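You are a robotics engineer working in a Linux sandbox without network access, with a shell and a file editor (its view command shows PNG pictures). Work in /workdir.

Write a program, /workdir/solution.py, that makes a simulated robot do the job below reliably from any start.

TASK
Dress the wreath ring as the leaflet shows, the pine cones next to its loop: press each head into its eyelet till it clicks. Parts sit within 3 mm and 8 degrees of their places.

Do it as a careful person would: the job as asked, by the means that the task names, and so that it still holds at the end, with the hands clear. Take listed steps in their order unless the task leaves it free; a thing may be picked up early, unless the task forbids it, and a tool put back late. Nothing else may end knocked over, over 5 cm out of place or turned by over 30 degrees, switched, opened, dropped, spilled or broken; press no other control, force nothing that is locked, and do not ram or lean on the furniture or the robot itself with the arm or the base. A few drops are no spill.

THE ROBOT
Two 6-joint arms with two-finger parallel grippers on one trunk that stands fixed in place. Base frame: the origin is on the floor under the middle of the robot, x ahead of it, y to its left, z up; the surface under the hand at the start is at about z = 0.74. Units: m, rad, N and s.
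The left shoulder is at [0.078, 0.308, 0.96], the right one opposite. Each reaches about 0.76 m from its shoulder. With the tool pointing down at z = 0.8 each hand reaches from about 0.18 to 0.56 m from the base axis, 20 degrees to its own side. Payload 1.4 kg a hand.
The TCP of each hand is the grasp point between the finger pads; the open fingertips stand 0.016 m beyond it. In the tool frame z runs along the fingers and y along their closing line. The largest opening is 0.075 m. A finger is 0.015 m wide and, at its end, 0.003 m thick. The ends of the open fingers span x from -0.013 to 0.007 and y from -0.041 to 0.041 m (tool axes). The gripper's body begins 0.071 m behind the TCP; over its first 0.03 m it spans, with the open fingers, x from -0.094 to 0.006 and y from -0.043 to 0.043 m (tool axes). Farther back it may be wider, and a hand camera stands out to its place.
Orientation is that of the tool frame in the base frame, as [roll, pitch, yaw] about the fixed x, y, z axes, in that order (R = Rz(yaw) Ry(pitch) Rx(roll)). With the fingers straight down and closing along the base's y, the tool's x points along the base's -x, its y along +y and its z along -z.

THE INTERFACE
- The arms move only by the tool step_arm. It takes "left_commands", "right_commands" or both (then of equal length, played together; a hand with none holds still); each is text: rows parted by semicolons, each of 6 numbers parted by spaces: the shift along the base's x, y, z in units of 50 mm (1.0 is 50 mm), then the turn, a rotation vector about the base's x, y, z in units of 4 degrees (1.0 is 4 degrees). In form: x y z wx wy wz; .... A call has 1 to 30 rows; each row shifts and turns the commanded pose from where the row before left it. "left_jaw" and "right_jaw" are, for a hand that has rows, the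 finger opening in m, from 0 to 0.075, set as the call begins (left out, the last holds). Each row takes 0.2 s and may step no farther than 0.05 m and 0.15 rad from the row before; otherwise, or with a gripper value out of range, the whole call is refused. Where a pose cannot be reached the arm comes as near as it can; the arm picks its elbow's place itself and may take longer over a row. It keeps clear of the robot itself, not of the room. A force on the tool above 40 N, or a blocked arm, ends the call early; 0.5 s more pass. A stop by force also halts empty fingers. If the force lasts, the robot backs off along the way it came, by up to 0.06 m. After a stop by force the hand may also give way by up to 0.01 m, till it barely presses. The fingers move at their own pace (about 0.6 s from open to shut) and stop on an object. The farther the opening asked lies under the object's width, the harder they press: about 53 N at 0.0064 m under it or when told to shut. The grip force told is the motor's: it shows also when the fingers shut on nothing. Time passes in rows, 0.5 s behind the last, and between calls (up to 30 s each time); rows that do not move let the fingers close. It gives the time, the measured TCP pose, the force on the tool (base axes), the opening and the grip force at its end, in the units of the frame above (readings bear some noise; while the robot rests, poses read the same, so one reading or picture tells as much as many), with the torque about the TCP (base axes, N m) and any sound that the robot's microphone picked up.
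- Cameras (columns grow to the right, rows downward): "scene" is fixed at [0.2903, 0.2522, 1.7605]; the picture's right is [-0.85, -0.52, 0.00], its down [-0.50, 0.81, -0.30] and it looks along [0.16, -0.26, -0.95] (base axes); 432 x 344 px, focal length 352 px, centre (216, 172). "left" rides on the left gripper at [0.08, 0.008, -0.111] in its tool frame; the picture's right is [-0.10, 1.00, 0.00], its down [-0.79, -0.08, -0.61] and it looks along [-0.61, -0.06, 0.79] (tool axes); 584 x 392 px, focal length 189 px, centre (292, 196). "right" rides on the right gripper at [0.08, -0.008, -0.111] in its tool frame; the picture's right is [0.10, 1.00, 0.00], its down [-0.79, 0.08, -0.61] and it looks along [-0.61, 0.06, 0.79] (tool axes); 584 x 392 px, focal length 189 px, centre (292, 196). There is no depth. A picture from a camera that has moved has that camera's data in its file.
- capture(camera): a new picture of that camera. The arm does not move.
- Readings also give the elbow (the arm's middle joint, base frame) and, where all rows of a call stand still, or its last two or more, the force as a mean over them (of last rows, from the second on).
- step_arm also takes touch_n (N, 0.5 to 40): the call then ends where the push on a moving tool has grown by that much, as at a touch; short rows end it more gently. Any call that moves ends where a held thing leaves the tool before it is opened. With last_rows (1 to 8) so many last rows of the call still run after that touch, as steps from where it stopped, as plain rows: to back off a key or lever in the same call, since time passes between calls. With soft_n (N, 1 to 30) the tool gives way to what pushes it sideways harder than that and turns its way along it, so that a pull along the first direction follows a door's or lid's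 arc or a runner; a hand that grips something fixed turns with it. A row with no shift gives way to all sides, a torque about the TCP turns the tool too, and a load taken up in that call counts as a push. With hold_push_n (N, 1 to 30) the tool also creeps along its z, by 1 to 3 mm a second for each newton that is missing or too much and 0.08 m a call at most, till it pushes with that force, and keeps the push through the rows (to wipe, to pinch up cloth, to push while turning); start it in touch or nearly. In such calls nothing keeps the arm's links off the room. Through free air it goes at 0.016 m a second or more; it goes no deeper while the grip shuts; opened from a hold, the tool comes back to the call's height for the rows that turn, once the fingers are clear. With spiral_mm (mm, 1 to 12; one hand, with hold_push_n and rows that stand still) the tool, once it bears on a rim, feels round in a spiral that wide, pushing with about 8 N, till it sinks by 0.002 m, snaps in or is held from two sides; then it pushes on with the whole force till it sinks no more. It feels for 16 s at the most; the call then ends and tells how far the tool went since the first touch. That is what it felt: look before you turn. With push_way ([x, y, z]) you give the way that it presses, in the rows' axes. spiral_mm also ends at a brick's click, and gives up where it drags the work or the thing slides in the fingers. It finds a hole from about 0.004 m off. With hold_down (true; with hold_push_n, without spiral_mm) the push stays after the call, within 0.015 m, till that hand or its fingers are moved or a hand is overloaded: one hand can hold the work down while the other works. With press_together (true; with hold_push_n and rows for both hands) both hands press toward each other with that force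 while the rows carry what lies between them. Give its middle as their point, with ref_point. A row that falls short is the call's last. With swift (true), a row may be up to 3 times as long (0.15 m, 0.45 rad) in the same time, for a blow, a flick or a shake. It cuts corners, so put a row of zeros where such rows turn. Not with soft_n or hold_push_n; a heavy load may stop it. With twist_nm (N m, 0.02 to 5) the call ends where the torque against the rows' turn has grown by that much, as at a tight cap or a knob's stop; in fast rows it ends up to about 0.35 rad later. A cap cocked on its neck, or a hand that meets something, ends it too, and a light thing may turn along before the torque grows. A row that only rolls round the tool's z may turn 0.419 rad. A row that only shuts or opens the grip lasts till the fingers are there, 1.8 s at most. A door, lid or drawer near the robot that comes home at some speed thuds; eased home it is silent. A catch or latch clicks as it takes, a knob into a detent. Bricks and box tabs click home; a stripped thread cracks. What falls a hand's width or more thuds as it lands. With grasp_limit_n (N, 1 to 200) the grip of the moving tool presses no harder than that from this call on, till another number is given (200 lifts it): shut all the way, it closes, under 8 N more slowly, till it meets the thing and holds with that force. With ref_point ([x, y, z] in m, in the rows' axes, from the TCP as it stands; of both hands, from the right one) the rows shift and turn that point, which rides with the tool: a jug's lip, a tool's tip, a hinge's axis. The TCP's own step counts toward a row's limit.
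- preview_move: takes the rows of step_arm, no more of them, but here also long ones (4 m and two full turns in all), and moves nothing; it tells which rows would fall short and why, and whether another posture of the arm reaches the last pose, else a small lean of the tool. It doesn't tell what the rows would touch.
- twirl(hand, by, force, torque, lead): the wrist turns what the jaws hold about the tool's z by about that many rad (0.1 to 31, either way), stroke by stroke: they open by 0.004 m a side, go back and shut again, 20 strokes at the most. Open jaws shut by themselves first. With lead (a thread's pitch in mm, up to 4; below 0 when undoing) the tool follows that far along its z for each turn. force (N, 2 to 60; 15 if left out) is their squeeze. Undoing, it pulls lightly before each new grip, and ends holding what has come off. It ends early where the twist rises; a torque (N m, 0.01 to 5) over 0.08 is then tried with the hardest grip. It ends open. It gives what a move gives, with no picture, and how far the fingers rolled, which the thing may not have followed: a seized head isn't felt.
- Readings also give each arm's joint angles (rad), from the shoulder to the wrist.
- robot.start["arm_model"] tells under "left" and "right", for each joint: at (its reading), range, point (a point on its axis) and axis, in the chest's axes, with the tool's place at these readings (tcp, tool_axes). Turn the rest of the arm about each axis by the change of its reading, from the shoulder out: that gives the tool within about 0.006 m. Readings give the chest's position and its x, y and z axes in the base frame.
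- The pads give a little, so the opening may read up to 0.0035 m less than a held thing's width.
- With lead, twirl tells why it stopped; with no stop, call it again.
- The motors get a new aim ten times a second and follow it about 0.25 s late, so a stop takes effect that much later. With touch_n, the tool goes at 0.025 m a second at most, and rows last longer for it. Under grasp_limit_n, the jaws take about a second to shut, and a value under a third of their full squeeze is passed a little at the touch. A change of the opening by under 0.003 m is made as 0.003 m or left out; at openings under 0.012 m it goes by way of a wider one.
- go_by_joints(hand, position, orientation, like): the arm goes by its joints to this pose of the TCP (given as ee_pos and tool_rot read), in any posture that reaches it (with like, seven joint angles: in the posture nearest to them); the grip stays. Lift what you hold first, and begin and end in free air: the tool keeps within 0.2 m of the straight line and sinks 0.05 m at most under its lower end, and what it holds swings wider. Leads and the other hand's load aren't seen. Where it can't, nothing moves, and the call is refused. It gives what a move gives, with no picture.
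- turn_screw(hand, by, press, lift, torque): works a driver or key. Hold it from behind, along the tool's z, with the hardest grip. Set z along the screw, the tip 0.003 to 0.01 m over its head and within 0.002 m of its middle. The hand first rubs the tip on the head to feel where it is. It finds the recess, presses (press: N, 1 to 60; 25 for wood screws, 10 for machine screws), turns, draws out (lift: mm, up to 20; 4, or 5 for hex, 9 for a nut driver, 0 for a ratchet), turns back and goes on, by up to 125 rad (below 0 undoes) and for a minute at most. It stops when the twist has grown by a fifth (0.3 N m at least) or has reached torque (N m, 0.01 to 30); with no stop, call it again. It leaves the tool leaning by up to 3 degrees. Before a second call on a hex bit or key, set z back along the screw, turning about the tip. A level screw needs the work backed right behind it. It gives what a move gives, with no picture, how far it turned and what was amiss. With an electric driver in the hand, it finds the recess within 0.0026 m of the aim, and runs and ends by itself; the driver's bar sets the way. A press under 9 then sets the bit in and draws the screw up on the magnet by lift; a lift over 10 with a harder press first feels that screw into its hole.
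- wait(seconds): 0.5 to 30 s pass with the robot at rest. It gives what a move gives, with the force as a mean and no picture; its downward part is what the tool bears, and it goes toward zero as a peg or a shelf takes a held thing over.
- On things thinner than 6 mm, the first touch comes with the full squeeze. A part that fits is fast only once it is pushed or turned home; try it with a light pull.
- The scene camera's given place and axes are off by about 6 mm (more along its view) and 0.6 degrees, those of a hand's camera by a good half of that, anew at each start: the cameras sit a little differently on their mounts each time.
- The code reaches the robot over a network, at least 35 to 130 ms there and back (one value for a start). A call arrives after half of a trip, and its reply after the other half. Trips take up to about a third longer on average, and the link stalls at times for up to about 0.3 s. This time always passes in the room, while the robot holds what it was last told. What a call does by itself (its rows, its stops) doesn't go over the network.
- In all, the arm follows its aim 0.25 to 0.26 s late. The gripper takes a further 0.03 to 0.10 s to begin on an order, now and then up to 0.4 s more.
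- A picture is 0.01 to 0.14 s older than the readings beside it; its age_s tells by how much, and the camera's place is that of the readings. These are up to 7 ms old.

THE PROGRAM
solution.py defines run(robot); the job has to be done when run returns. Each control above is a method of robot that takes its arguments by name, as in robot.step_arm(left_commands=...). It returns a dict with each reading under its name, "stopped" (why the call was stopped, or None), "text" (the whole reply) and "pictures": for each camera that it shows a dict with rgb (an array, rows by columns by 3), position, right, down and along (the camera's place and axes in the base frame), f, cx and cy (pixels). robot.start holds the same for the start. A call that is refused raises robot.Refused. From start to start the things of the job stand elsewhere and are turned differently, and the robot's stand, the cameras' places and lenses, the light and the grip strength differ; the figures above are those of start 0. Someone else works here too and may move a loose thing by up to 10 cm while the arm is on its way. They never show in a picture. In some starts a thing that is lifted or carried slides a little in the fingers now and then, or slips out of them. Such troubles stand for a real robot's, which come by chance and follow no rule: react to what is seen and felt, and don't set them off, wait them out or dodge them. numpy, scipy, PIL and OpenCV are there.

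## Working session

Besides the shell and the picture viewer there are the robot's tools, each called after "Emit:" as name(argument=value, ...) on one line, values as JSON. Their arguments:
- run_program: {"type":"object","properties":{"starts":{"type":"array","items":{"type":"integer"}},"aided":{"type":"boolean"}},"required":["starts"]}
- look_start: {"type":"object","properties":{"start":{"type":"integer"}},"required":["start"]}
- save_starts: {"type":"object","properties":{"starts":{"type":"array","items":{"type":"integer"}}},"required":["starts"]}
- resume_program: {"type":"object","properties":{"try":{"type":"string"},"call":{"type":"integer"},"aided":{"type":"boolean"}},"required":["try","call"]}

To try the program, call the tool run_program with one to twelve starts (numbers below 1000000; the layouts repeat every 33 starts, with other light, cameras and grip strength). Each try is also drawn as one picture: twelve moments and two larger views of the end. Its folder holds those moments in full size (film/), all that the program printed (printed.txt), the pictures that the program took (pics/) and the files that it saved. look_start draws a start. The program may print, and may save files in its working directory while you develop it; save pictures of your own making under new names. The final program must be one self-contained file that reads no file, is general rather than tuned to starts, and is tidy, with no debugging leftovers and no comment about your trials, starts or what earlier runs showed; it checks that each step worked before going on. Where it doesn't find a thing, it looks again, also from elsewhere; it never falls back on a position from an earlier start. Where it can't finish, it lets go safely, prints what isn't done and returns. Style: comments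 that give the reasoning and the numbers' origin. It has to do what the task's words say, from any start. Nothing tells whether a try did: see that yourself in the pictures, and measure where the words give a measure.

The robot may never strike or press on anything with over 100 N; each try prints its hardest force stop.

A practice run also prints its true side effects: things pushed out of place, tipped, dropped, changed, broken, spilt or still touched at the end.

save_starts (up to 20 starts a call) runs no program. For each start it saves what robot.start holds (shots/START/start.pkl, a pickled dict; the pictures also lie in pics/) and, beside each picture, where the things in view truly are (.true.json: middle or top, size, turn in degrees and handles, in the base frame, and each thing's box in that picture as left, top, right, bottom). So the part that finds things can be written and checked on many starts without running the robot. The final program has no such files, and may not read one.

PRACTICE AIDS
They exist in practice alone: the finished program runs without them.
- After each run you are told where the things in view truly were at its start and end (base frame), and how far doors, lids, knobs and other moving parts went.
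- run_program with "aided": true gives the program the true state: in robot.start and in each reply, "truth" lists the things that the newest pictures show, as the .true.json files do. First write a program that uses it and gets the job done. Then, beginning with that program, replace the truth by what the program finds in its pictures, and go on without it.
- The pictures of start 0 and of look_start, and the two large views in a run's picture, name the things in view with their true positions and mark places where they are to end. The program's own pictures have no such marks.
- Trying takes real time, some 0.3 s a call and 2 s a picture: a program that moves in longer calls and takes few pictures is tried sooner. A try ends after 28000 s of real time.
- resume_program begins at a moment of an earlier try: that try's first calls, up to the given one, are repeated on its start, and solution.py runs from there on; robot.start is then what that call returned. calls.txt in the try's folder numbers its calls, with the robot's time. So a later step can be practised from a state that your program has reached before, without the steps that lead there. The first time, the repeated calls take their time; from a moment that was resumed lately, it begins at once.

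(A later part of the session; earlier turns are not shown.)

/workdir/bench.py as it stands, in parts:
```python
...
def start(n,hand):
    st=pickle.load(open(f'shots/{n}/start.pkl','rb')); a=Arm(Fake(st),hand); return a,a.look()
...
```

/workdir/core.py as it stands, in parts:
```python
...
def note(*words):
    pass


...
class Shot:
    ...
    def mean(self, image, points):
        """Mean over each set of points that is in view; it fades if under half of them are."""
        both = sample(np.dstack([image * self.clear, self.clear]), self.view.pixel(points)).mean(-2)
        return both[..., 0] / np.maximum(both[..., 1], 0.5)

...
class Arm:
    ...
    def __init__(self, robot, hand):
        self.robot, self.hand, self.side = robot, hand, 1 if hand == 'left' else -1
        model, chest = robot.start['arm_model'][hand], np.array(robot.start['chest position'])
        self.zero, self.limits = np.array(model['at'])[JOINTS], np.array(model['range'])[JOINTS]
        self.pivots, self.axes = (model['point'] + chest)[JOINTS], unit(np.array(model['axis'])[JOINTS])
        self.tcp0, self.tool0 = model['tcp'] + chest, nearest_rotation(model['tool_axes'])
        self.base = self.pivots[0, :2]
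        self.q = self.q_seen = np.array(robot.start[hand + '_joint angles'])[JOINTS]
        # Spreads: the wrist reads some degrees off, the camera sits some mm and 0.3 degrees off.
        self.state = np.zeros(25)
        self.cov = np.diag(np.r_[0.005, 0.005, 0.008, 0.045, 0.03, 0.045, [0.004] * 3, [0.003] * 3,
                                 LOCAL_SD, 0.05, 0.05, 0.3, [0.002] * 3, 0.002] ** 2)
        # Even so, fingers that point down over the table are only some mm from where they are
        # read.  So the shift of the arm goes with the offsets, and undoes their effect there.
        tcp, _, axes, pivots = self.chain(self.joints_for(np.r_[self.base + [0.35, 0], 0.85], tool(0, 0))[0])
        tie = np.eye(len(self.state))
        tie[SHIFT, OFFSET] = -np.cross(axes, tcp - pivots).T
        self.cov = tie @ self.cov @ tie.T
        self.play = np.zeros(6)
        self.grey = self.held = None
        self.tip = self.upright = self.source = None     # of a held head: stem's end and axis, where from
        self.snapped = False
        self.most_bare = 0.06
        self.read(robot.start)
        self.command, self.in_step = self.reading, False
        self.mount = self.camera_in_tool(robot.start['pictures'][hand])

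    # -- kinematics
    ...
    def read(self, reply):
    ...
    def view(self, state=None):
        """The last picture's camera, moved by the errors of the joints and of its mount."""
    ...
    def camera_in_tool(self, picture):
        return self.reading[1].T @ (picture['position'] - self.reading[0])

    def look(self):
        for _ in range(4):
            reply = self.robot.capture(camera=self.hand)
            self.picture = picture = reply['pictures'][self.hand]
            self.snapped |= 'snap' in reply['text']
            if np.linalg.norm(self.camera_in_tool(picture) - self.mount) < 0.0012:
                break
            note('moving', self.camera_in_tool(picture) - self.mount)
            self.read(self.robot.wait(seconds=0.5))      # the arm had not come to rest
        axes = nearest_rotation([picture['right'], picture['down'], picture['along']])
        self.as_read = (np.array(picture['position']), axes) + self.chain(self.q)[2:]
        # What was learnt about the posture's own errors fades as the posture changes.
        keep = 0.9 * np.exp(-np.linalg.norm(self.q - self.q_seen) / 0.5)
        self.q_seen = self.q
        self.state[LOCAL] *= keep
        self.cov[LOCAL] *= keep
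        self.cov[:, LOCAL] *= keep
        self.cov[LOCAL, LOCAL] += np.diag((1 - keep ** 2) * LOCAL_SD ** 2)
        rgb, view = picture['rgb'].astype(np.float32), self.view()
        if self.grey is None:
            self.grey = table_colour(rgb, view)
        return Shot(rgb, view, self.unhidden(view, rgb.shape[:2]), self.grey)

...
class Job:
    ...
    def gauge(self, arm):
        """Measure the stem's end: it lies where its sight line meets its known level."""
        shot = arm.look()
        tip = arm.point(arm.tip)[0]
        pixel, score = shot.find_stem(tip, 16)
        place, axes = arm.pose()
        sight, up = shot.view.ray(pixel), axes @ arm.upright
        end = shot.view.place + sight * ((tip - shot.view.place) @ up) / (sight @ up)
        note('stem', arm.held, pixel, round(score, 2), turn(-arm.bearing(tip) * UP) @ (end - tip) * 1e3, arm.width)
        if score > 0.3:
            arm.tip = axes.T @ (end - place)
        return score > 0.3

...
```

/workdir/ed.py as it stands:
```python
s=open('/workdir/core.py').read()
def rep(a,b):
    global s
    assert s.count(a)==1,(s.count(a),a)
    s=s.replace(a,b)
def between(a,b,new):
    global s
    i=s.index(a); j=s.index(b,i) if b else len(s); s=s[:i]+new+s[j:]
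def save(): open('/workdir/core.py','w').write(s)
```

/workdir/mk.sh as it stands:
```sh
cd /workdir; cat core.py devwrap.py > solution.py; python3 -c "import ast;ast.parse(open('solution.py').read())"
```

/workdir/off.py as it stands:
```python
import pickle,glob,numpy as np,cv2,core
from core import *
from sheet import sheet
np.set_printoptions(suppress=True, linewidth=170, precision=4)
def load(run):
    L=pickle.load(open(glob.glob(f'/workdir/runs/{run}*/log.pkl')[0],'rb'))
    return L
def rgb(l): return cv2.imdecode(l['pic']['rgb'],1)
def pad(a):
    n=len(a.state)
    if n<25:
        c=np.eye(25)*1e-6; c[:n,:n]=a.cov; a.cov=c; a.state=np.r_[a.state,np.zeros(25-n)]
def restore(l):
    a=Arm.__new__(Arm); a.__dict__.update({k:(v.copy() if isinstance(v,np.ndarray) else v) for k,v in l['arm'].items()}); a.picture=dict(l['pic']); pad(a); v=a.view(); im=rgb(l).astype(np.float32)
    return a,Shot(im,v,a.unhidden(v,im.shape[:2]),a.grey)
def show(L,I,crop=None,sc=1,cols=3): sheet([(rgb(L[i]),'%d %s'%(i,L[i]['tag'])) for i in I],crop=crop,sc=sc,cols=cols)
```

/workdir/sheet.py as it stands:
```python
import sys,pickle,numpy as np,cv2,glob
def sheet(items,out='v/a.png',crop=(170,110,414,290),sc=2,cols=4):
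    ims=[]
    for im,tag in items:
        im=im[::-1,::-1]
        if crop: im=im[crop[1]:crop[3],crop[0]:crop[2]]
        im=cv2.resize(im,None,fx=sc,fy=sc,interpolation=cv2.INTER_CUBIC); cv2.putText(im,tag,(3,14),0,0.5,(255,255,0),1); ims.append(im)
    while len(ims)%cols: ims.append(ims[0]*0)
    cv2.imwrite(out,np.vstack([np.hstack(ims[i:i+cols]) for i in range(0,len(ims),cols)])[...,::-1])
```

```bash
cd /workdir && cat > t.py <<'E'
from off import *
from collections import defaultdict
D=defaultdict(list)
for r in ['036_start62','036_start64','036_start67','035_start60']:
    L=load(r)
    for i,l in enumerate(L):
        a=l['arm']; p=l['pic']
        d=a['reading'][1].T@(p['position']-a['reading'][0])-a['mount']
        tag=l['tag']+('2' if i and L[i-1]['tag']==l['tag'] else '')
        D[tag].append(np.r_[d*1e3,p['age_s']])
        if r=='036_start62' and 47<=i<=61: print(i,tag,d*1e3,p['age_s'])
for k,v in D.items():
    v=np.array(v); print(k,len(v),v.mean(0),v.std(0))
print(p['position'],p['right'],a['reading'][0])
E
python3 t.py; grep -c moving runs/036_*/notes.txt; head -30 runs/036_start62/calls.txt | cut -c1-150
```

```text
47 gauge [-0.4242 -0.3268  0.0595] 0.046
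48 hover [-0.2207 -0.429  -0.192 ] 0.046
49 hover2 [-0.2647 -0.1532 -0.0829] 0.043
50 land [-0.3446 -0.1642  0.3544] 0.054
51 gauge [ 0.6852 -0.1148 -0.0888] 0.037
52 hover [-0.2552 -0.3558 -0.0952] 0.024
53 hover2 [0.04   0.1212 0.0876] 0.037
54 land [-0.6782 -0.1353 -0.0405] 0.053
55 gauge [-0.1747  0.5266 -0.2019] 0.052
56 hover [-0.3843  0.1175  0.0134] 0.049
57 hover2 [-0.2999 -0.4169 -0.0909] 0.046
58 land [-0.3133  0.0379 -0.0014] 0.038
59 gauge [0.0645 0.2374 0.0629] 0.026
60 hover [-0.2694  0.1373 -0.053 ] 0.023
61 hover2 [-0.1014 -0.3214 -0.1254] 0.043
survey 15 [-0.0881  0.0456 -0.0528  0.0547] [0.2914 0.3449 0.3838 0.0325]
calibrate 9 [-0.0812 -0.062   0.0106  0.0604] [0.2707 0.2693 0.3081 0.0307]
calibrate2 32 [-0.0558  0.0191  0.0393  0.0552] [0.292  0.2915 0.3124 0.0296]
survey2 11 [-0.1272  0.0039  0.0091  0.0396] [0.2608 0.3348 0.4018 0.0256]
try_pick 45 [-0.1206  0.038  -0.0078  0.0514] [0.3005 0.2683 0.2747 0.028 ]
try_pick2 45 [-0.1921  0.0623  0.0269  0.0541] [0.247  0.3026 0.2861 0.0279]
gauge 69 [-0.0226  0.0314 -0.0803  0.0502] [0.3004 0.3564 0.304  0.0281]
hover 69 [-0.094  -0.0012  0.0257  0.0512] [0.2533 0.3143 0.336  0.0281]
hover2 69 [-0.0915 -0.0392 -0.0476  0.05  ] [0.2942 0.2875 0.3359 0.0289]
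land 25 [-0.1413  0.0254 -0.069   0.0452] [0.2386 0.2951 0.3897 0.0291]
place 8 [-0.0633  0.0226  0.0502  0.0526] [0.3906 0.2781 0.2719 0.03  ]
[ 0.3285 -0.0774  0.8505] [0.0883 0.996  0.0157] [ 0.4586 -0.088   0.8087]
runs/036_start62/notes.txt:2
runs/036_start63/notes.txt:0
runs/036_start64/notes.txt:0
runs/036_start65/notes.txt:1
runs/036_start66/notes.txt:0
runs/036_start67/notes.txt:1
runs/036_start68/notes.txt:1
runs/036_start69/notes.txt:0
1 0.8 s go_by_joints
2 2.8 s step_arm
3 3.6 s go_by_joints
4 5.0 s step_arm
5 7.4 s step_arm
6 7.5 s capture
7 9.8 s step_arm
8 9.8 s capture
9 11.8 s step_arm
10 11.9 s capture
11 14.7 s step_arm
12 14.9 s capture
13 17.1 s step_arm
14 17.1 s capture
15 19.0 s step_arm
16 19.1 s capture
17 20.3 s step_arm
18 22.5 s step_arm
19 22.6 s capture
20 26.1 s step_arm
21 28.5 s step_arm
22 28.6 s capture
23 30.9 s step_arm
24 30.9 s capture
25 33.0 s step_arm
26 33.1 s capture
27 35.9 s step_arm
28 36.0 s capture
29 38.4 s step_arm
30 38.5 s capture
```

```bash
cd /workdir && cat > t.py <<'E'
from ed import *
rep('''        self.mount = self.camera_in_tool(robot.start['pictures'][hand])
''','''        self.mount, self.jitter = self.camera_in_tool(robot.start['pictures'][hand]), np.zeros(3)
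''')
rep('''            if np.linalg.norm(self.camera_in_tool(picture) - self.mount) < 0.0012:
                break
            note('moving', self.camera_in_tool(picture) - self.mount)
            self.read(self.robot.wait(seconds=0.5))      # the arm had not come to rest
''','''            self.jitter = self.camera_in_tool(picture) - self.mount      # 0.3 mm of noise at rest
            if np.linalg.norm(self.jitter) < 0.0012:
                break
            note('moving', self.jitter)
            self.read(self.robot.wait(seconds=0.5))      # the arm had not come to rest
        self.mount = self.mount + 0.1 * self.jitter
''')
rep('''        end = shot.view.place + sight * ((tip - shot.view.place) @ up) / (sight @ up)
''','''        camera = shot.view.place - axes @ arm.jitter
        end = camera + sight * ((tip - camera) @ up) / (sight @ up)
''')
save()
E
python3 t.py && sh mk.sh
```

```text
(no output)
```

Emit:
run_program(starts=[70,71,72,73,74,75,76,77,78,79,80,81])

```text
start 70: the program ran to its end; ended at 555 s after 463 calls; force stops 0; side effects: none; picture: runs/037_start70/film.png
truly, at the start (base frame, m): wreath ring middle [0.585, 0.009, 0.753], turned -90.0 degrees; cream rose middle [0.577, 0.246, 0.766], turned 40.0 degrees; teal succulent middle [0.479, 0.293, 0.765], turned -71.0 degrees; red berry cluster middle [0.456, -0.257, 0.766], turned 162.0 degrees; cream rose middle [0.465, -0.182, 0.766], turned 125.0 degrees; teal succulent middle [0.534, -0.266, 0.765], turned -124.0 degrees; pine cone middle [0.503, 0.221, 0.77], turned -34.0 degrees; pine cone middle [0.62, -0.2, 0.77], turned -87.0 degrees; teal succulent middle [0.651, 0.271, 0.765], turned 114.0 degrees; cream rose middle [0.542, -0.191, 0.766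], turned -161.0 degrees; red berry cluster middle [0.627, 0.343, 0.766], turned 77.0 degrees; teal succulent middle [0.553, 0.318, 0.765], turned 3.0 degrees; drilled board middle [0.538, -0.229, 0.749], turned -97.0 degrees; small leaf ring middle [0.488, 0.487, 0.751], turned -44.0 degrees; medium petal ring middle [0.49, 0.624, 0.754], turned 25.0 degrees; square post middle [0.514, -0.482, 0.751], turned -90.0 degrees
truly, at the end (base frame, m): wreath ring middle [0.511, 0.008, 0.753], turned -92.0 degrees; cream rose middle [0.515, 0.109, 0.767], turned 22.0 degrees; teal succulent middle [0.566, 0.083, 0.765], turned -95.0 degrees; red berry cluster middle [0.45, -0.082, 0.766], turned 147.0 degrees; cream rose middle [0.394, 0.013, 0.767], turned -179.0 degrees; teal succulent middle [0.56, -0.071, 0.765], turned -104.0 degrees; pine cone middle [0.595, 0.034, 0.77], turned -62.0 degrees; pine cone middle [0.593, -0.024, 0.77], turned -70.0 degrees; teal succulent middle [0.408, -0.042, 0.765], turned 71.0 degrees; cream rose middle [0.506, -0.092, 0.767], turned -147.0 degrees; red berry cluster middle [0.458, 0.104, 0.766], turned 76.0 degrees; teal succulent middle [0.413, 0.068, 0.765], turned -33.0 degrees; drilled board middle [0.537, -0.229, 0.749], turned -96.0 degrees; square post middle [0.514, -0.482, 0.751], turned -90.0 degrees; drilled board middle [0.563, 0.282, 0.749], turned -71.0 degrees; square post middle [0.514, -0.54, 0.751], turned -90.0 degrees
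All eleven heads have snapped in.

start 71: the program ran to its end; ended at 574 s after 494 calls; force stops 0; side effects: none; picture: runs/037_start71/film.png
truly, at the start (base frame, m): wreath ring middle [0.546, -0.037, 0.753], turned -87.0 degrees; cream rose middle [0.488, 0.262, 0.766], turned 45.0 degrees; teal succulent middle [0.386, 0.3, 0.765], turned -66.0 degrees; red berry cluster middle [0.433, -0.322, 0.766], turned 171.0 degrees; cream rose middle [0.43, -0.247, 0.766], turned 134.0 degrees; teal succulent middle [0.511, -0.319, 0.765], turned -115.0 degrees; pine cone middle [0.416, 0.23, 0.77], turned -29.0 degrees; pine cone middle [0.586, -0.24, 0.77], turned -78.0 degrees; teal succulent middle [0.559, 0.293, 0.765], turned 119.0 degrees; cream rose middle [0.508, -0.243, 0.766], turned -152.0 degrees; red berry cluster middle [0.529, 0.362, 0.766], turned 82.0 degrees; teal succulent middle [0.457, 0.331, 0.765], turned 8.0 degrees; drilled board middle [0.51, -0.281, 0.749], turned -88.0 degrees; drilled board middle [0.473, 0.296, 0.749], turned -66.0 degrees; square post middle [0.514, -0.482, 0.751], turned -90.0 degrees; square post middle [0.514, -0.54, 0.751], turned -90.0 degrees
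truly, at the end (base frame, m): wreath ring middle [0.513, -0.024, 0.753], turned -89.0 degrees; cream rose middle [0.51, 0.077, 0.767], turned 17.0 degrees; teal succulent middle [0.563, 0.055, 0.765], turned -93.0 degrees; red berry cluster middle [0.457, -0.117, 0.766], turned 167.0 degrees; cream rose middle [0.396, -0.026, 0.767], turned -158.0 degrees; teal succulent middle [0.566, -0.1, 0.765], turned -88.0 degrees; pine cone middle [0.595, 0.007, 0.77], turned -52.0 degrees; pine cone middle [0.596, -0.051, 0.77], turned -59.0 degrees; teal succulent middle [0.413, -0.081, 0.765], turned 71.0 degrees; cream rose middle [0.514, -0.124, 0.767], turned -138.0 degrees; red berry cluster middle [0.454, 0.068, 0.766], turned 82.0 degrees; teal succulent middle [0.411, 0.03, 0.765], turned -36.0 degrees; drilled board middle [0.472, 0.296, 0.749], turned -66.0 degrees; drilled board middle [0.509, -0.281, 0.749], turned -88.0 degrees; square post middle [0.514, -0.482, 0.751], turned -90.0 degrees; square post middle [0.514, -0.54, 0.751], turned -90.0 degrees
All eleven heads have snapped in.

start 72: the program ran to its end; ended at 642 s after 543 calls; force stops 0; side effects: none; picture: runs/037_start72/film.png
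truly, at the start (base frame, m): wreath ring middle [0.575, 0.027, 0.753], turned -90.0 degrees; cream rose middle [0.473, 0.244, 0.766], turned 31.0 degrees; teal succulent middle [0.382, 0.305, 0.765], turned -80.0 degrees; red berry cluster middle [0.443, -0.316, 0.766], turned -179.0 degrees; cream rose middle [0.426, -0.242, 0.766], turned 144.0 degrees; teal succulent middle [0.519, -0.299, 0.765], turned -105.0 degrees; pine cone middle [0.396, 0.23, 0.77], turned -43.0 degrees; pine cone middle [0.579, -0.208, 0.77], turned -68.0 degrees; teal succulent middle [0.549, 0.259, 0.765], turned 105.0 degrees; cream rose middle [0.503, -0.225, 0.766], turned -142.0 degrees; red berry cluster middle [0.536, 0.333, 0.766], turned 68.0 degrees; teal succulent middle [0.459, 0.319, 0.765], turned -6.0 degrees; drilled board middle [0.511, -0.262, 0.749], turned -78.0 degrees; small leaf ring middle [0.488, 0.487, 0.751], turned -44.0 degrees; drilled board middle [0.466, 0.282, 0.749], turned -80.0 degrees; medium petal ring middle [0.49, 0.624, 0.754], turned 25.0 degrees
truly, at the end (base frame, m): wreath ring middle [0.492, 0.007, 0.753], turned -91.0 degrees; cream rose middle [0.494, 0.109, 0.767], turned 16.0 degrees; teal succulent middle [0.546, 0.084, 0.765], turned -102.0 degrees; red berry cluster middle [0.433, -0.083, 0.766], turned 177.0 degrees; cream rose middle [0.375, 0.011, 0.767], turned -152.0 degrees; teal succulent middle [0.542, -0.07, 0.765], turned -80.0 degrees; pine cone middle [0.576, 0.035, 0.77], turned -59.0 degrees; pine cone middle [0.574, -0.023, 0.77], turned -42.0 degrees; teal succulent middle [0.39, -0.044, 0.765], turned 65.0 degrees; cream rose middle [0.489, -0.093, 0.767], turned -125.0 degrees; red berry cluster middle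 [0.437, 0.102, 0.766], turned 72.0 degrees; teal succulent middle [0.393, 0.066, 0.765], turned -46.0 degrees; drilled board middle [0.465, 0.282, 0.749], turned -80.0 degrees; drilled board middle [0.51, -0.262, 0.749], turned -78.0 degrees; small leaf ring middle [0.488, 0.487, 0.751], turned -44.0 degrees; square post middle [0.514, -0.482, 0.751], turned -90.0 degrees
All eleven heads have snapped in.

start 73: the program ran to its end; ended at 493 s after 431 calls; force stops 0; side effects: none; picture: runs/037_start73/film.png
truly, at the start (base frame, m): wreath ring middle [0.548, 0.021, 0.753], turned -90.0 degrees; cream rose middle [0.553, 0.256, 0.766], turned -5.0 degrees; teal succulent middle [0.517, 0.359, 0.765], turned -116.0 degrees; red berry cluster middle [0.485, -0.336, 0.766], turned -163.0 degrees; cream rose middle [0.449, -0.269, 0.766], turned 160.0 degrees; teal succulent middle [0.554, -0.3, 0.765], turned -89.0 degrees; pine cone middle [0.483, 0.291, 0.77], turned -79.0 degrees; pine cone middle [0.588, -0.197, 0.77], turned -52.0 degrees; teal succulent middle [0.623, 0.222, 0.765], turned 69.0 degrees; cream rose middle [0.518, -0.233, 0.766], turned -126.0 degrees; red berry cluster middle [0.657, 0.29, 0.766], turned 32.0 degrees; teal succulent middle [0.587, 0.325, 0.765], turned -42.0 degrees; small leaf ring middle [0.488, 0.487, 0.751], turned -44.0 degrees; medium petal ring middle [0.49, 0.624, 0.754], turned 25.0 degrees; square post middle [0.514, -0.482, 0.751], turned -90.0 degrees; square post middle [0.514, -0.54, 0.751], turned -90.0 degrees
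truly, at the end (base frame, m): wreath ring middle [0.491, -0.009, 0.753], turned -86.0 degrees; cream rose middle [0.484, 0.093, 0.767], turned -26.0 degrees; teal succulent middle [0.538, 0.072, 0.765], turned -151.0 degrees; red berry cluster middle [0.44, -0.104, 0.766], turned -166.0 degrees; cream rose middle [0.374, -0.016, 0.767], turned -127.0 degrees; teal succulent middle [0.547, -0.082, 0.765], turned -66.0 degrees; pine cone middle [0.572, 0.026, 0.77], turned -103.0 degrees; pine cone middle [0.575, -0.032, 0.77], turned -26.0 degrees; teal succulent middle [0.394, -0.07, 0.765], turned 28.0 degrees; cream rose middle [0.497, -0.109, 0.767], turned -111.0 degrees; red berry cluster middle [0.428, 0.081, 0.766], turned 43.0 degrees; teal succulent middle [0.387, 0.04, 0.765], turned -85.0 degrees; drilled board middle [0.535, -0.266, 0.749], turned -63.0 degrees; small leaf ring middle [0.488, 0.487, 0.751], turned -44.0 degrees; square post middle [0.514, -0.482, 0.751], turned -90.0 degrees; drilled board middle [0.568, 0.291, 0.749], turned -116.0 degrees
All eleven heads have snapped in.

start 74: the program ran to its end; ended at 498 s after 448 calls; force stops 0; side effects: none; picture: runs/037_start74/film.png
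truly, at the start (base frame, m): wreath ring middle [0.525, 0.029, 0.753], turned -89.0 degrees; cream rose middle [0.486, 0.247, 0.766], turned 8.0 degrees; teal succulent middle [0.428, 0.339, 0.765], turned -103.0 degrees; red berry cluster middle [0.488, -0.283, 0.766], turned 149.0 degrees; cream rose middle [0.514, -0.211, 0.766], turned 112.0 degrees; teal succulent middle [0.561, -0.31, 0.765], turned -137.0 degrees; pine cone middle [0.41, 0.265, 0.77], turned -66.0 degrees; pine cone middle [0.66, -0.266, 0.77], turned -100.0 degrees; teal succulent middle [0.562, 0.229, 0.765], turned 82.0 degrees; cream rose middle [0.587, -0.239, 0.766], turned -174.0 degrees; red berry cluster middle [0.58, 0.303, 0.766], turned 45.0 degrees; teal succulent middle [0.504, 0.321, 0.765], turned -29.0 degrees; drilled board middle [0.495, 0.284, 0.749], turned -103.0 degrees; square post middle [0.514, -0.482, 0.751], turned -90.0 degrees; square post middle [0.514, -0.54, 0.751], turned -90.0 degrees; peg rail middle [0.358, -0.75, 0.751], turned -90.0 degrees
truly, at the end (base frame, m): wreath ring middle [0.503, 0.019, 0.753], turned -89.0 degrees; cream rose middle [0.5, 0.121, 0.767], turned -8.0 degrees; teal succulent middle [0.553, 0.098, 0.765], turned -131.0 degrees; red berry cluster middle [0.448, -0.074, 0.766], turned 139.0 degrees; cream rose middle [0.386, 0.018, 0.767], turned 175.0 degrees; teal succulent middle [0.557, -0.056, 0.765], turned -110.0 degrees; pine cone middle [0.585, 0.051, 0.77], turned -87.0 degrees; pine cone middle [0.587, -0.007, 0.77], turned -67.0 degrees; teal succulent middle [0.403, -0.037, 0.765], turned 45.0 degrees; cream rose middle [0.505, -0.081, 0.767], turned -154.0 degrees; red berry cluster middle [0.444, 0.112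, 0.766], turned 51.0 degrees; teal succulent middle [0.401, 0.073, 0.765], turned -68.0 degrees; drilled board middle [0.494, 0.285, 0.749], turned -104.0 degrees; small leaf ring middle [0.488, 0.487, 0.751], turned -44.0 degrees; square post middle [0.514, -0.482, 0.751], turned -90.0 degrees; drilled board middle [0.573, -0.274, 0.749], turned -111.0 degrees
All eleven heads have snapped in.

start 75: the program ran to its end; ended at 499 s after 445 calls; force stops 0; side effects: none; picture: runs/037_start75/film.png
truly, at the start (base frame, m): wreath ring middle [0.537, -0.001, 0.753], turned -98.0 degrees; cream rose middle [0.46, 0.255, 0.766], turned 3.0 degrees; teal succulent middle [0.409, 0.351, 0.765], turned -108.0 degrees; red berry cluster middle [0.509, -0.307, 0.766], turned 153.0 degrees; cream rose middle [0.53, -0.234, 0.766], turned 116.0 degrees; teal succulent middle [0.584, -0.328, 0.765], turned -133.0 degrees; pine cone middle [0.386, 0.279, 0.77], turned -71.0 degrees; pine cone middle [0.68, -0.276, 0.77], turned -96.0 degrees; teal succulent middle [0.534, 0.231, 0.765], turned 77.0 degrees; cream rose middle [0.605, -0.255, 0.766], turned -170.0 degrees; red berry cluster middle [0.558, 0.303, 0.766], turned 40.0 degrees; teal succulent middle [0.483, 0.327, 0.765], turned -34.0 degrees; drilled board middle [0.472, 0.291, 0.749], turned -108.0 degrees; drilled board middle [0.594, -0.292, 0.749], turned -106.0 degrees
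truly, at the end (base frame, m): wreath ring middle [0.513, 0.011, 0.753], turned -100.0 degrees; cream rose middle [0.53, 0.111, 0.767], turned -11.0 degrees; teal succulent middle [0.423, 0.083, 0.765], turned -147.0 degrees; red berry cluster middle [0.442, -0.07, 0.766], turned 138.0 degrees; cream rose middle [0.398, 0.031, 0.767], turned 169.0 degrees; teal succulent middle [0.552, -0.073, 0.765], turned -106.0 degrees; pine cone middle [0.6, 0.026, 0.77], turned -112.0 degrees; pine cone middle [0.591, -0.031, 0.77], turned -71.0 degrees; teal succulent middle [0.405, -0.026, 0.765], turned 41.0 degrees; cream rose middle [0.496, -0.088, 0.767], turned -148.0 degrees; red berry cluster middle [0.473, 0.113, 0.766], turned 41.0 degrees; teal succulent middle [0.578, 0.079, 0.765], turned -61.0 degrees; drilled board middle [0.471, 0.291, 0.749], turned -108.0 degrees; small leaf ring middle [0.488, 0.487, 0.751], turned -44.0 degrees; square post middle [0.514, -0.482, 0.751], turned -90.0 degrees; drilled board middle [0.593, -0.291, 0.749], turned -106.0 degrees
All eleven heads have snapped in.

start 76: the program ran to its end; ended at 554 s after 449 calls; force stops 0; side effects: none; picture: runs/037_start76/film.png
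truly, at the start (base frame, m): wreath ring middle [0.566, 0.007, 0.753], turned -89.0 degrees; cream rose middle [0.496, 0.234, 0.766], turned 28.0 degrees; teal succulent middle [0.409, 0.299, 0.765], turned -83.0 degrees; red berry cluster middle [0.474, -0.29, 0.766], turned 174.0 degrees; cream rose middle [0.467, -0.214, 0.766], turned 137.0 degrees; teal succulent middle [0.551, -0.283, 0.765], turned -112.0 degrees; pine cone middle [0.419, 0.224, 0.77], turned -46.0 degrees; pine cone middle [0.623, -0.201, 0.77], turned -75.0 degrees; teal succulent middle [0.574, 0.243, 0.765], turned 102.0 degrees; cream rose middle [0.545, -0.208, 0.766], turned -149.0 degrees; red berry cluster middle [0.564, 0.319, 0.766], turned 65.0 degrees; teal succulent middle [0.487, 0.309, 0.765], turned -9.0 degrees; drilled board middle [0.492, 0.271, 0.749], turned -83.0 degrees; square post middle [0.514, -0.482, 0.751], turned -90.0 degrees; square post middle [0.514, -0.54, 0.751], turned -90.0 degrees; peg rail middle [0.358, -0.75, 0.751], turned -90.0 degrees
truly, at the end (base frame, m): wreath ring middle [0.506, 0.003, 0.753], turned -92.0 degrees; cream rose middle [0.51, 0.105, 0.767], turned 14.0 degrees; teal succulent middle [0.561, 0.079, 0.765], turned -106.0 degrees; red berry cluster middle [0.445, -0.086, 0.766], turned 156.0 degrees; cream rose middle [0.39, 0.009, 0.767], turned -165.0 degrees; teal succulent middle [0.555, -0.075, 0.765], turned -90.0 degrees; pine cone middle [0.59, 0.029, 0.77], turned -70.0 degrees; pine cone middle [0.588, -0.028, 0.77], turned -59.0 degrees; teal succulent middle [0.403, -0.047, 0.765], turned 61.0 degrees; cream rose middle [0.502, -0.097, 0.767], turned -137.0 degrees; red berry cluster middle [0.453, 0.099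, 0.766], turned 68.0 degrees; teal succulent middle [0.408, 0.063, 0.765], turned -45.0 degrees; drilled board middle [0.491, 0.27, 0.749], turned -82.0 degrees; drilled board middle [0.548, -0.245, 0.749], turned -85.0 degrees; small leaf ring middle [0.488, 0.487, 0.751], turned -44.0 degrees; square post middle [0.514, -0.482, 0.751], turned -90.0 degrees
All eleven heads have snapped in.

start 77: the program ran to its end; ended at 481 s after 406 calls; force stops 0; side effects: none; picture: runs/037_start77/film.png
truly, at the start (base frame, m): wreath ring middle [0.568, 0.011, 0.753], turned -92.0 degrees; cream rose middle [0.563, 0.243, 0.766], turned 0.0 degrees; teal succulent middle [0.518, 0.342, 0.765], turned -111.0 degrees; red berry cluster middle [0.409, -0.285, 0.766], turned 160.0 degrees; cream rose middle [0.421, -0.21, 0.766], turned 123.0 degrees; teal succulent middle [0.486, -0.298, 0.765], turned -126.0 degrees; pine cone middle [0.49, 0.271, 0.77], turned -74.0 degrees; pine cone middle [0.575, -0.236, 0.77], turned -89.0 degrees; teal succulent middle [0.636, 0.215, 0.765], turned 74.0 degrees; cream rose middle [0.498, -0.223, 0.766], turned -163.0 degrees; red berry cluster middle [0.663, 0.286, 0.766], turned 37.0 degrees; teal succulent middle [0.59, 0.314, 0.765], turned -37.0 degrees; small leaf ring middle [0.488, 0.487, 0.751], turned -44.0 degrees; square post middle [0.514, -0.482, 0.751], turned -90.0 degrees; square post middle [0.514, -0.54, 0.751], turned -90.0 degrees; medium petal ring middle [0.49, 0.624, 0.754], turned 25.0 degrees
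truly, at the end (base frame, m): wreath ring middle [0.506, -0.018, 0.753], turned -89.0 degrees; cream rose middle [0.504, 0.084, 0.767], turned -21.0 degrees; teal succulent middle [0.557, 0.061, 0.765], turned -142.0 degrees; red berry cluster middle [0.451, -0.111, 0.766], turned 151.0 degrees; cream rose middle [0.39, -0.02, 0.767], turned -178.0 degrees; teal succulent middle [0.56, -0.094, 0.765], turned -104.0 degrees; pine cone middle [0.589, 0.013, 0.77], turned -99.0 degrees; pine cone middle [0.59, -0.045, 0.77], turned -59.0 degrees; teal succulent middle [0.407, -0.074, 0.765], turned 34.0 degrees; cream rose middle [0.508, -0.118, 0.767], turned -151.0 degrees; red berry cluster middle [0.447, 0.074, 0.766], turned 48.0 degrees; teal succulent middle [0.405, 0.036, 0.765], turned -78.0 degrees; drilled board middle [0.492, -0.261, 0.749], turned -99.0 degrees; small leaf ring middle [0.488, 0.487, 0.751], turned -44.0 degrees; square post middle [0.514, -0.482, 0.751], turned -90.0 degrees; drilled board middle [0.574, 0.279, 0.749], turned -111.0 degrees
All eleven heads have snapped in.

start 78: the program ran to its end; ended at 489 s after 452 calls; force stops 0; side effects: none; picture: runs/037_start78/film.png
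truly, at the start (base frame, m): wreath ring middle [0.564, 0.009, 0.753], turned -90.0 degrees; cream rose middle [0.446, 0.256, 0.766], turned -1.0 degrees; teal succulent middle [0.402, 0.356, 0.765], turned -112.0 degrees; red berry cluster middle [0.402, -0.339, 0.766], turned -160.0 degrees; cream rose middle [0.362, -0.274, 0.766], turned 163.0 degrees; teal succulent middle [0.469, -0.298, 0.765], turned -86.0 degrees; pine cone middle [0.373, 0.285, 0.77], turned -75.0 degrees; pine cone middle [0.496, -0.193, 0.77], turned -49.0 degrees; teal succulent middle [0.518, 0.227, 0.765], turned 73.0 degrees; cream rose middle [0.429, -0.233, 0.766], turned -123.0 degrees; red berry cluster middle [0.546, 0.298, 0.766], turned 36.0 degrees; teal succulent middle [0.474, 0.327, 0.765], turned -38.0 degrees; small leaf ring middle [0.488, 0.487, 0.751], turned -44.0 degrees; drilled board middle [0.46, 0.292, 0.749], turned -112.0 degrees; drilled board middle [0.449, -0.266, 0.749], turned -59.0 degrees; medium petal ring middle [0.49, 0.624, 0.754], turned 25.0 degrees
truly, at the end (base frame, m): wreath ring middle [0.498, -0.011, 0.753], turned -92.0 degrees; cream rose middle [0.5, 0.09, 0.767], turned -20.0 degrees; teal succulent middle [0.552, 0.065, 0.765], turned -147.0 degrees; red berry cluster middle [0.438, -0.102, 0.766], turned -163.0 degrees; cream rose middle [0.381, -0.007, 0.767], turned -128.0 degrees; teal succulent middle [0.547, -0.089, 0.765], turned -62.0 degrees; pine cone middle [0.581, 0.016, 0.77], turned -102.0 degrees; pine cone middle [0.58, -0.041, 0.77], turned -27.0 degrees; teal succulent middle [0.395, -0.063, 0.765], turned 34.0 degrees; cream rose middle [0.494, -0.111, 0.767], turned -109.0 degrees; red berry cluster middle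 [0.443, 0.084, 0.766], turned 42.0 degrees; teal succulent middle [0.398, 0.047, 0.765], turned -79.0 degrees; drilled board middle [0.449, -0.266, 0.749], turned -58.0 degrees; drilled board middle [0.459, 0.292, 0.749], turned -112.0 degrees; square post middle [0.514, -0.482, 0.751], turned -90.0 degrees; square post middle [0.514, -0.54, 0.751], turned -90.0 degrees
All eleven heads have snapped in.

start 79: the program ran to its end; ended at 501 s after 439 calls; force stops 0; side effects: none; picture: runs/037_start79/film.png
truly, at the start (base frame, m): wreath ring middle [0.545, 0.031, 0.753], turned -86.0 degrees; cream rose middle [0.588, 0.246, 0.766], turned 30.0 degrees; teal succulent middle [0.499, 0.309, 0.765], turned -81.0 degrees; red berry cluster middle [0.415, -0.275, 0.766], turned 137.0 degrees; cream rose middle [0.456, -0.211, 0.766], turned 100.0 degrees; teal succulent middle [0.481, -0.317, 0.765], turned -149.0 degrees; pine cone middle [0.511, 0.234, 0.77], turned -44.0 degrees; pine cone middle [0.587, -0.294, 0.77], turned -112.0 degrees; teal succulent middle [0.665, 0.258, 0.765], turned 104.0 degrees; cream rose middle [0.522, -0.252, 0.766], turned 174.0 degrees; red berry cluster middle [0.654, 0.333, 0.766], turned 67.0 degrees; teal succulent middle [0.576, 0.321, 0.765], turned -7.0 degrees; drilled board middle [0.501, -0.284, 0.749], turned -122.0 degrees; small leaf ring middle [0.488, 0.487, 0.751], turned -44.0 degrees; medium petal ring middle [0.49, 0.624, 0.754], turned 25.0 degrees; square post middle [0.514, -0.482, 0.751], turned -90.0 degrees
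truly, at the end (base frame, m): wreath ring middle [0.495, 0.007, 0.753], turned -84.0 degrees; cream rose middle [0.484, 0.109, 0.767], turned 12.0 degrees; teal succulent middle [0.539, 0.09, 0.765], turned -105.0 degrees; red berry cluster middle [0.447, -0.09, 0.766], turned 130.0 degrees; cream rose middle [0.379, -0.004, 0.767], turned 163.0 degrees; teal succulent middle [0.554, -0.063, 0.765], turned -122.0 degrees; pine cone middle [0.575, 0.045, 0.77], turned -63.0 degrees; pine cone middle [0.58, -0.012, 0.77], turned -73.0 degrees; teal succulent middle [0.4, -0.057, 0.765], turned 61.0 degrees; cream rose middle [0.505, -0.092, 0.767], turned -169.0 degrees; red berry cluster middle [0.429, 0.095, 0.766], turned 77.0 degrees; teal succulent middle [0.389, 0.053, 0.765], turned -47.0 degrees; drilled board middle [0.501, -0.284, 0.749], turned -122.0 degrees; small leaf ring middle [0.488, 0.487, 0.751], turned -44.0 degrees; square post middle [0.514, -0.482, 0.751], turned -90.0 degrees; drilled board middle [0.581, 0.284, 0.749], turned -81.0 degrees
All eleven heads have snapped in.

start 80: the program ran to its end; ended at 629 s after 587 calls; force stops 0; side effects: none; picture: runs/037_start80/film.png
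truly, at the start (base frame, m): wreath ring middle [0.539, 0.03, 0.753], turned -89.0 degrees; cream rose middle [0.541, 0.233, 0.766], turned 19.0 degrees; teal succulent middle [0.466, 0.312, 0.765], turned -92.0 degrees; red berry cluster middle [0.512, -0.28, 0.766], turned 155.0 degrees; cream rose middle [0.531, -0.206, 0.766], turned 118.0 degrees; teal succulent middle [0.588, -0.299, 0.765], turned -131.0 degrees; pine cone middle [0.463, 0.236, 0.77], turned -55.0 degrees; pine cone middle [0.682, -0.245, 0.77], turned -94.0 degrees; teal succulent middle [0.619, 0.23, 0.765], turned 93.0 degrees; cream rose middle [0.606, -0.226, 0.766], turned -168.0 degrees; red berry cluster middle [0.622, 0.306, 0.766], turned 56.0 degrees; teal succulent middle [0.544, 0.309, 0.765], turned -18.0 degrees; small leaf ring middle [0.488, 0.487, 0.751], turned -44.0 degrees; square post middle [0.514, -0.482, 0.751], turned -90.0 degrees; square post middle [0.514, -0.54, 0.751], turned -90.0 degrees; medium petal ring middle [0.49, 0.624, 0.754], turned 25.0 degrees
truly, at the end (base frame, m): wreath ring middle [0.5, 0.014, 0.753], turned -88.0 degrees; cream rose middle [0.496, 0.116, 0.767], turned 4.0 degrees; teal succulent middle [0.549, 0.094, 0.765], turned -116.0 degrees; red berry cluster middle [0.446, -0.08, 0.766], turned 148.0 degrees; cream rose middle [0.383, 0.011, 0.767], turned -179.0 degrees; teal succulent middle [0.554, -0.06, 0.765], turned -106.0 degrees; pine cone middle [0.582, 0.047, 0.77], turned -70.0 degrees; pine cone middle [0.583, -0.011, 0.77], turned -62.0 degrees; teal succulent middle [0.401, -0.043, 0.765], turned 56.0 degrees; cream rose middle [0.503, -0.086, 0.767], turned -150.0 degrees; red berry cluster middle [0.63, 0.306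, 0.774], turned 61.0 degrees; teal succulent middle [0.397, 0.067, 0.765], turned -51.0 degrees; drilled board middle [0.541, 0.271, 0.749], turned -92.0 degrees; square post middle [0.514, -0.482, 0.751], turned -90.0 degrees; small leaf ring middle [0.488, 0.487, 0.751], turned -44.0 degrees; drilled board middle [0.595, -0.261, 0.749], turned -104.0 degrees
Stopped: the berries did not go into its eyelet
Not pressed in: berries

start 81: the program ran to its end; ended at 527 s after 445 calls; force stops 0; side effects: none; picture: runs/037_start81/film.png
truly, at the start (base frame, m): wreath ring middle [0.553, 0.031, 0.753], turned -95.0 degrees; cream rose middle [0.564, 0.25, 0.766], turned 27.0 degrees; teal succulent middle [0.479, 0.317, 0.765], turned -84.0 degrees; red berry cluster middle [0.481, -0.275, 0.766], turned 155.0 degrees; cream rose middle [0.499, -0.201, 0.766], turned 118.0 degrees; teal succulent middle [0.557, -0.293, 0.765], turned -131.0 degrees; pine cone middle [0.487, 0.242, 0.77], turned -47.0 degrees; pine cone middle [0.651, -0.238, 0.77], turned -94.0 degrees; teal succulent middle [0.642, 0.258, 0.765], turned 101.0 degrees; cream rose middle [0.575, -0.219, 0.766], turned -168.0 degrees; red berry cluster middle [0.634, 0.334, 0.766], turned 64.0 degrees; teal succulent middle [0.556, 0.325, 0.765], turned -10.0 degrees; small leaf ring middle [0.488, 0.487, 0.751], turned -44.0 degrees; square post middle [0.514, -0.482, 0.751], turned -90.0 degrees; square post middle [0.514, -0.54, 0.751], turned -90.0 degrees; medium petal ring middle [0.49, 0.624, 0.754], turned 25.0 degrees
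truly, at the end (base frame, m): wreath ring middle [0.495, 0.023, 0.753], turned -96.0 degrees; cream rose middle [0.505, 0.124, 0.767], turned 12.0 degrees; teal succulent middle [0.554, 0.095, 0.765], turned -108.0 degrees; red berry cluster middle [0.429, -0.063, 0.766], turned 139.0 degrees; cream rose middle [0.379, 0.035, 0.767], turned 172.0 degrees; teal succulent middle [0.539, -0.058, 0.765], turned -105.0 degrees; pine cone middle [0.58, 0.044, 0.77], turned -66.0 degrees; pine cone middle [0.575, -0.013, 0.77], turned -73.0 degrees; teal succulent middle [0.389, -0.021, 0.765], turned 62.0 degrees; cream rose middle [0.485, -0.077, 0.767], turned -149.0 degrees; red berry cluster middle [0.447, 0.122, 0.766], turned 62.0 degrees; teal succulent middle [0.4, 0.089, 0.765], turned -45.0 degrees; small leaf ring middle [0.488, 0.487, 0.751], turned -44.0 degrees; square post middle [0.514, -0.482, 0.751], turned -90.0 degrees; drilled board middle [0.559, 0.288, 0.749], turned -84.0 degrees; drilled board middle [0.564, -0.256, 0.749], turned -103.0 degrees
All eleven heads have snapped in.
```

```bash
cd /workdir; python3 sum.py 037 700; grep -v "want\|hole\|votes\|settle" runs/037_start80/notes.txt | tail -90 | head -50| cut -c1-110
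```

```text
== 037_start70 547.6 lands 13 All eleven heads have snapped in.
    r10#26 retry | l6#50 retry | r5#61 REGRIP | r8#63 ! regrasp 0.0467 [-3.3 0.1 -1.7] | l3#77 REGRIP | r7#83 REGRIP
== 037_start71 567.2 lands 15 All eleven heads have snapped in.
    l0#29 retry | l0#33 retry | l6#52 retry | r9#58 REGRIP | r8#66 stem rose [292.2 154.9] 0.75 [-4.9 0.7 -0. ] 0.0466 | l2#74 REGRIP | l3#77 stem berries [296.8 154.7] 0.83 [-3.2 -3.7 -0. ] 0.0458 | l3#83 retry | l3#84 REGRIP | r7#86 ! regrasp 0.0468 [-4. -1. -1.3]
== 037_start72 634.9 lands 20 All eleven heads have snapped in.
    r10#25 stem cone [291. 156.4] 0.78 [-4.7 1.4 -0. ] 0.0398 | r10#31 retry | r10#33 stem cone [290.9 153.2] 0.72 [ 5.9 0.2 -0. ] 0.0395 | r10#35 retry | r9#42 stem succulent [290. 159.] 0.74 [ 4.9 -1.2 -0. ] 0.0466 | r9#44 retry | l4#58 retry | l6#67 retry | l2#69 ! regrasp 0.0467 [-3.6 -0.2 -0.5] | l2#76 retry | r5#85 retry | r8#94 retry | r7#96 ! regrasp 0.0469 [-3.5 -1.1 -0.7] | l3#108 retry
== 037_start73 486.4 lands 11 All eleven heads have snapped in.
    l0#17 ! regrasp 0.0398 [-4.5 -0.9 -0.9] | l0#21 find_ring | l0#22 find_ring | r5#55 resurvey | r7#67 ! regrasp 0.0464 [-3.2 -0.2 -1.4] | l3#76 REGRIP
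== 037_start74 491.0 lands 14 All eleven heads have snapped in.
    l1#32 ! regrasp 0.0471 [ 4. -0.2 -0.4] | l4#44 retry | l6#53 retry | l2#62 retry | r7#74 ! regrasp 0.0468 [-3.5 -1.1 0. ]
== 037_start75 492.1 lands 14 All eleven heads have snapped in.
    #0 ring: too few [3, 4, 5, 6, 8] [0, 1, 2, 3, 4, 5, 6, 7, 8, 9, 10] | #7 ring: too few [5, 6, 7, 8, 9] [0, 1, 2, 3, 4, 5, 6, 7, 8, 9, 10] | #14 ring: too few [4, 5, 6, 7, 8, 9] [0, 1, 2, 3, 4, 5, 6, 7, 8, 9, 10] | #15 ring: too few [5, 6, 7, 8, 9] [0, 1, 2, 3, 4, 5, 6, 7, 8, 9, 10] | l1#39 retry | l1#40 REGRIP | r5#59 retry | r5#63 retry
== 037_start76 546.4 lands 12 All eleven heads have snapped in.
    #7 ring: too few [4, 5, 6, 7, 8, 9] [0, 1, 2, 3, 4, 5, 6, 7, 8, 9, 10] | l0#28 REGRIP | l6#47 retry | r8#63 REGRIP
== 037_start77 473.2 lands 11 All eleven heads have snapped in.
    r5#58 REGRIP | r8#60 ! regrasp 0.0468 [-3. -0.3 -0.3] | l3#74 REGRIP
== 037_start78 482.0 lands 13 All eleven heads have snapped in.
    r9#27 ! regrasp 0.0475 [-3.9 0. -1.6] | l4#37 ! regrasp 0.0468 [-3.8 -0.4 0.3] | l6#49 retry | l6#53 retry | l3#75 ! regrasp 0.0464 [-3.2 -0.5 -2. ] | l3#78 ring: too few [] [] | l3#78 hover: not seen
== 037_start79 495.7 lands 13 All eleven heads have snapped in.
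    #7 ring: too few [2, 6, 7, 8] [0, 1, 2, 3, 4, 5, 6, 7, 8, 9, 10] | l1#39 retry | l2#58 retry
== 037_start80 621.8 lands 24 Stopped: the berries did not go into its eyelet / Not pressed in: berries
    l6#49 retry | r5#60 REGRIP | l3#73 stem berries [273.8 164.9] 0.7 [24.7 5.5 0. ] 0.0467 | l3#77 stem berries [288.9 151.7] 0.73 [-21.8 -2.4 0.1] 0.0467 | l3#79 retry | l3#83 retry | l3#87 retry | l3#91 retry | l3#93 stem berries [273.1 167.3] 0.69 [29.3 10.3 -0.3] 0.0467 | l3#95 retry | l3#97 stem berries [289.2 148.7] 0.63 [-31.2 -11.4 0.2] 0.0467 | l3#99 retry | l3#103 retry | l3#107 ring: too few [] [] | l3#107 hover: not seen | l3#107 retry | l3#111 retry | l3#115 retry | l3#119 retry | l3#120 retry
== 037_start81 519.6 lands 13 All eleven heads have snapped in.
    l6#51 retry | l2#60 retry | r7#76 REGRIP
418.2 #68 stem berries [292.8 152.3] 0.7 [ 0.1  1.7 -0. ] 0.0469
420.5 #69 ring 1 1 0 [0.4845 0.0158 0.0305]
422.0 #70 ring 1 1 1 [0.4843 0.0153 0.0304]
423.9 #70 aim 2 [-0.3342 -0.1305] 12.0
425.3 #70 land 6.3
428.9 #70 press 20 False 11.1
431.8 #70 HEARD ['heard: snap']
431.8 #70 press 25 True 12.6
438.3 #70 TASK left 3 berries
441.9 #71 high [0.621 0.304] 0.8722
445.1 #72 at [ 5. -1.  0.] 0.8299 [-1.8  0.3 -1.4]
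446.5 #72 feel -2.1 -9.4
446.5 #72 felt -0.6106 1.5
450.4 #72 grip 0.0467 [-0.9 -0.4 -0.2]
456.7 #73 stem berries [273.8 164.9] 0.7 [24.7  5.5  0. ] 0.0467
459.3 #74 ring 1 1 0 [0.4837 0.0128 0.0347]
460.8 #75 ring 1 1 1 [0.4832 0.0127 0.0358]
462.8 #75 aim 2 [ 0.4452 -0.072 ] 13.6
464.0 #75 land -3.4
465.1 #75 land -3.1
469.2 #77 stem berries [288.9 151.7] 0.73 [-21.8  -2.4   0.1] 0.0467
471.6 #78 ring 1 1 0 [0.4843 0.0133 0.0327]
473.1 #79 ring 1 1 1 [0.4839 0.0134 0.0335]
474.2 #79 aim 1 [-0.4496 -0.1321] 12.3
475.4 #79 land 2.5
476.6 #79 land 2.8
480.9 #81 stem berries [288.7 151.7] 0.72 [-1.1 -1.5  0. ] 0.0467
483.2 #82 ring 1 1 0 [0.484  0.0133 0.0333]
484.7 #83 ring 1 1 0 [0.4838 0.0134 0.0337]
486.6 #83 aim 2 [0.0701 0.0776] 12.3
487.8 #83 land 1.7
488.9 #83 land 1.8
493.0 #85 stem berries [288.8 151.7] 0.69 [-0.0696 -0.2409  0.0004] 0.0467
495.5 #86 ring 1 1 0 [0.4842 0.0137 0.0325]
497.1 #87 ring 1 1 2 [0.4838 0.0135 0.0337]
498.2 #87 aim 1 [0.2816 0.2208] 12.3
499.4 #87 land 1.2
500.6 #87 land 1.6
504.6 #89 stem berries [288.8 151.4] 0.73 [-0.8 -1.1  0. ] 0.0467
507.1 #90 ring 1 1 0 [0.4844 0.0133 0.0326]
508.7 #91 ring 1 1 1 [0.484  0.0134 0.0334]
511.4 #91 aim 3 [0.4511 0.0363] 9.8
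512.6 #91 land 1.4
513.7 #91 land 1.5
517.8 #93 stem berries [273.1 167.3] 0.69 [29.3 10.3 -0.3] 0.0467
520.3 #94 ring 1 1 0 [0.484  0.0141 0.0325]
521.8 #95 ring 1 1 2 [0.4837 0.0136 0.034 ]
524.5 #95 aim 3 [-0.2299  0.4224] 13.1
525.6 #95 land -1.8
526.8 #95 land -1.3
```

```bash
cd /workdir && cat > t.py <<'E'
from off import *
L=load('037_start80')
show(L,[73,75,76,77,79,80,84,88,92],crop=(230,110,360,210),sc=3,cols=3)
E
python3 t.py; cat sheet.py;  grep -v "want\|hole\|votes\|settle" runs/037_start80/notes.txt | tail -40 | grep -v ring | cut -c1-110
```

```text
import sys,pickle,numpy as np,cv2,glob
def sheet(items,out='v/a.png',crop=(170,110,414,290),sc=2,cols=4):
    ims=[]
    for im,tag in items:
        im=im[::-1,::-1]
        if crop: im=im[crop[1]:crop[3],crop[0]:crop[2]]
        im=cv2.resize(im,None,fx=sc,fy=sc,interpolation=cv2.INTER_CUBIC); cv2.putText(im,tag,(3,14),0,0.5,(255,255,0),1); ims.append(im)
    while len(ims)%cols: ims.append(ims[0]*0)
    cv2.imwrite(out,np.vstack([np.hstack(ims[i:i+cols]) for i in range(0,len(ims),cols)])[...,::-1])
530.9 #97 stem berries [289.2 148.7] 0.63 [-31.2 -11.4   0.2] 0.0467
542.3 #99 aim 8 [ 0.6002 -0.3405] 11.5
543.5 #99 land 3.1
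544.6 #99 land 3.9
548.8 #101 stem berries [289.1 149.1] 0.64 [-0.8 -1.3  0. ] 0.0467
555.5 #103 aim 3 [ 0.5311 -0.0852] 13.5
556.7 #103 land 2.3
558.0 #103 land 2.9
562.1 #105 stem berries [289.3 148.8] 0.62 [-1.2 -1.6  0. ] 0.0467
566.1 #107 hover: not seen
568.0 #107 aim 2 [-0.1213  0.3223] 8.6
569.2 #107 land 2.2
570.4 #107 land 3.7
574.4 #109 stem berries [289.5 148.8] 0.6 [-1.6 -1.4  0. ] 0.0467
579.7 #111 aim 1 [-0.0355  0.5911] 11.0
580.9 #111 land 2.7
582.0 #111 land 3.8
586.1 #113 stem berries [289.9 149.2] 0.61 [-1.2 -1.1  0. ] 0.0467
597.6 #115 aim 8 [ 0.626  -0.4625] 12.2
598.8 #115 land 2.1
600.0 #115 land 2.4
604.0 #117 stem berries [289.9 149.1] 0.62 [-0.7 -1.   0. ] 0.0467
609.3 #119 aim 1 [-0.1334  0.3205] 11.4
610.4 #119 land 1.4
611.6 #119 land 1.8
619.4 #120 aim 2 [-0.4728  0.0928] 12.6
620.6 #120 land 3.3
621.8 #120 land 4.0
```

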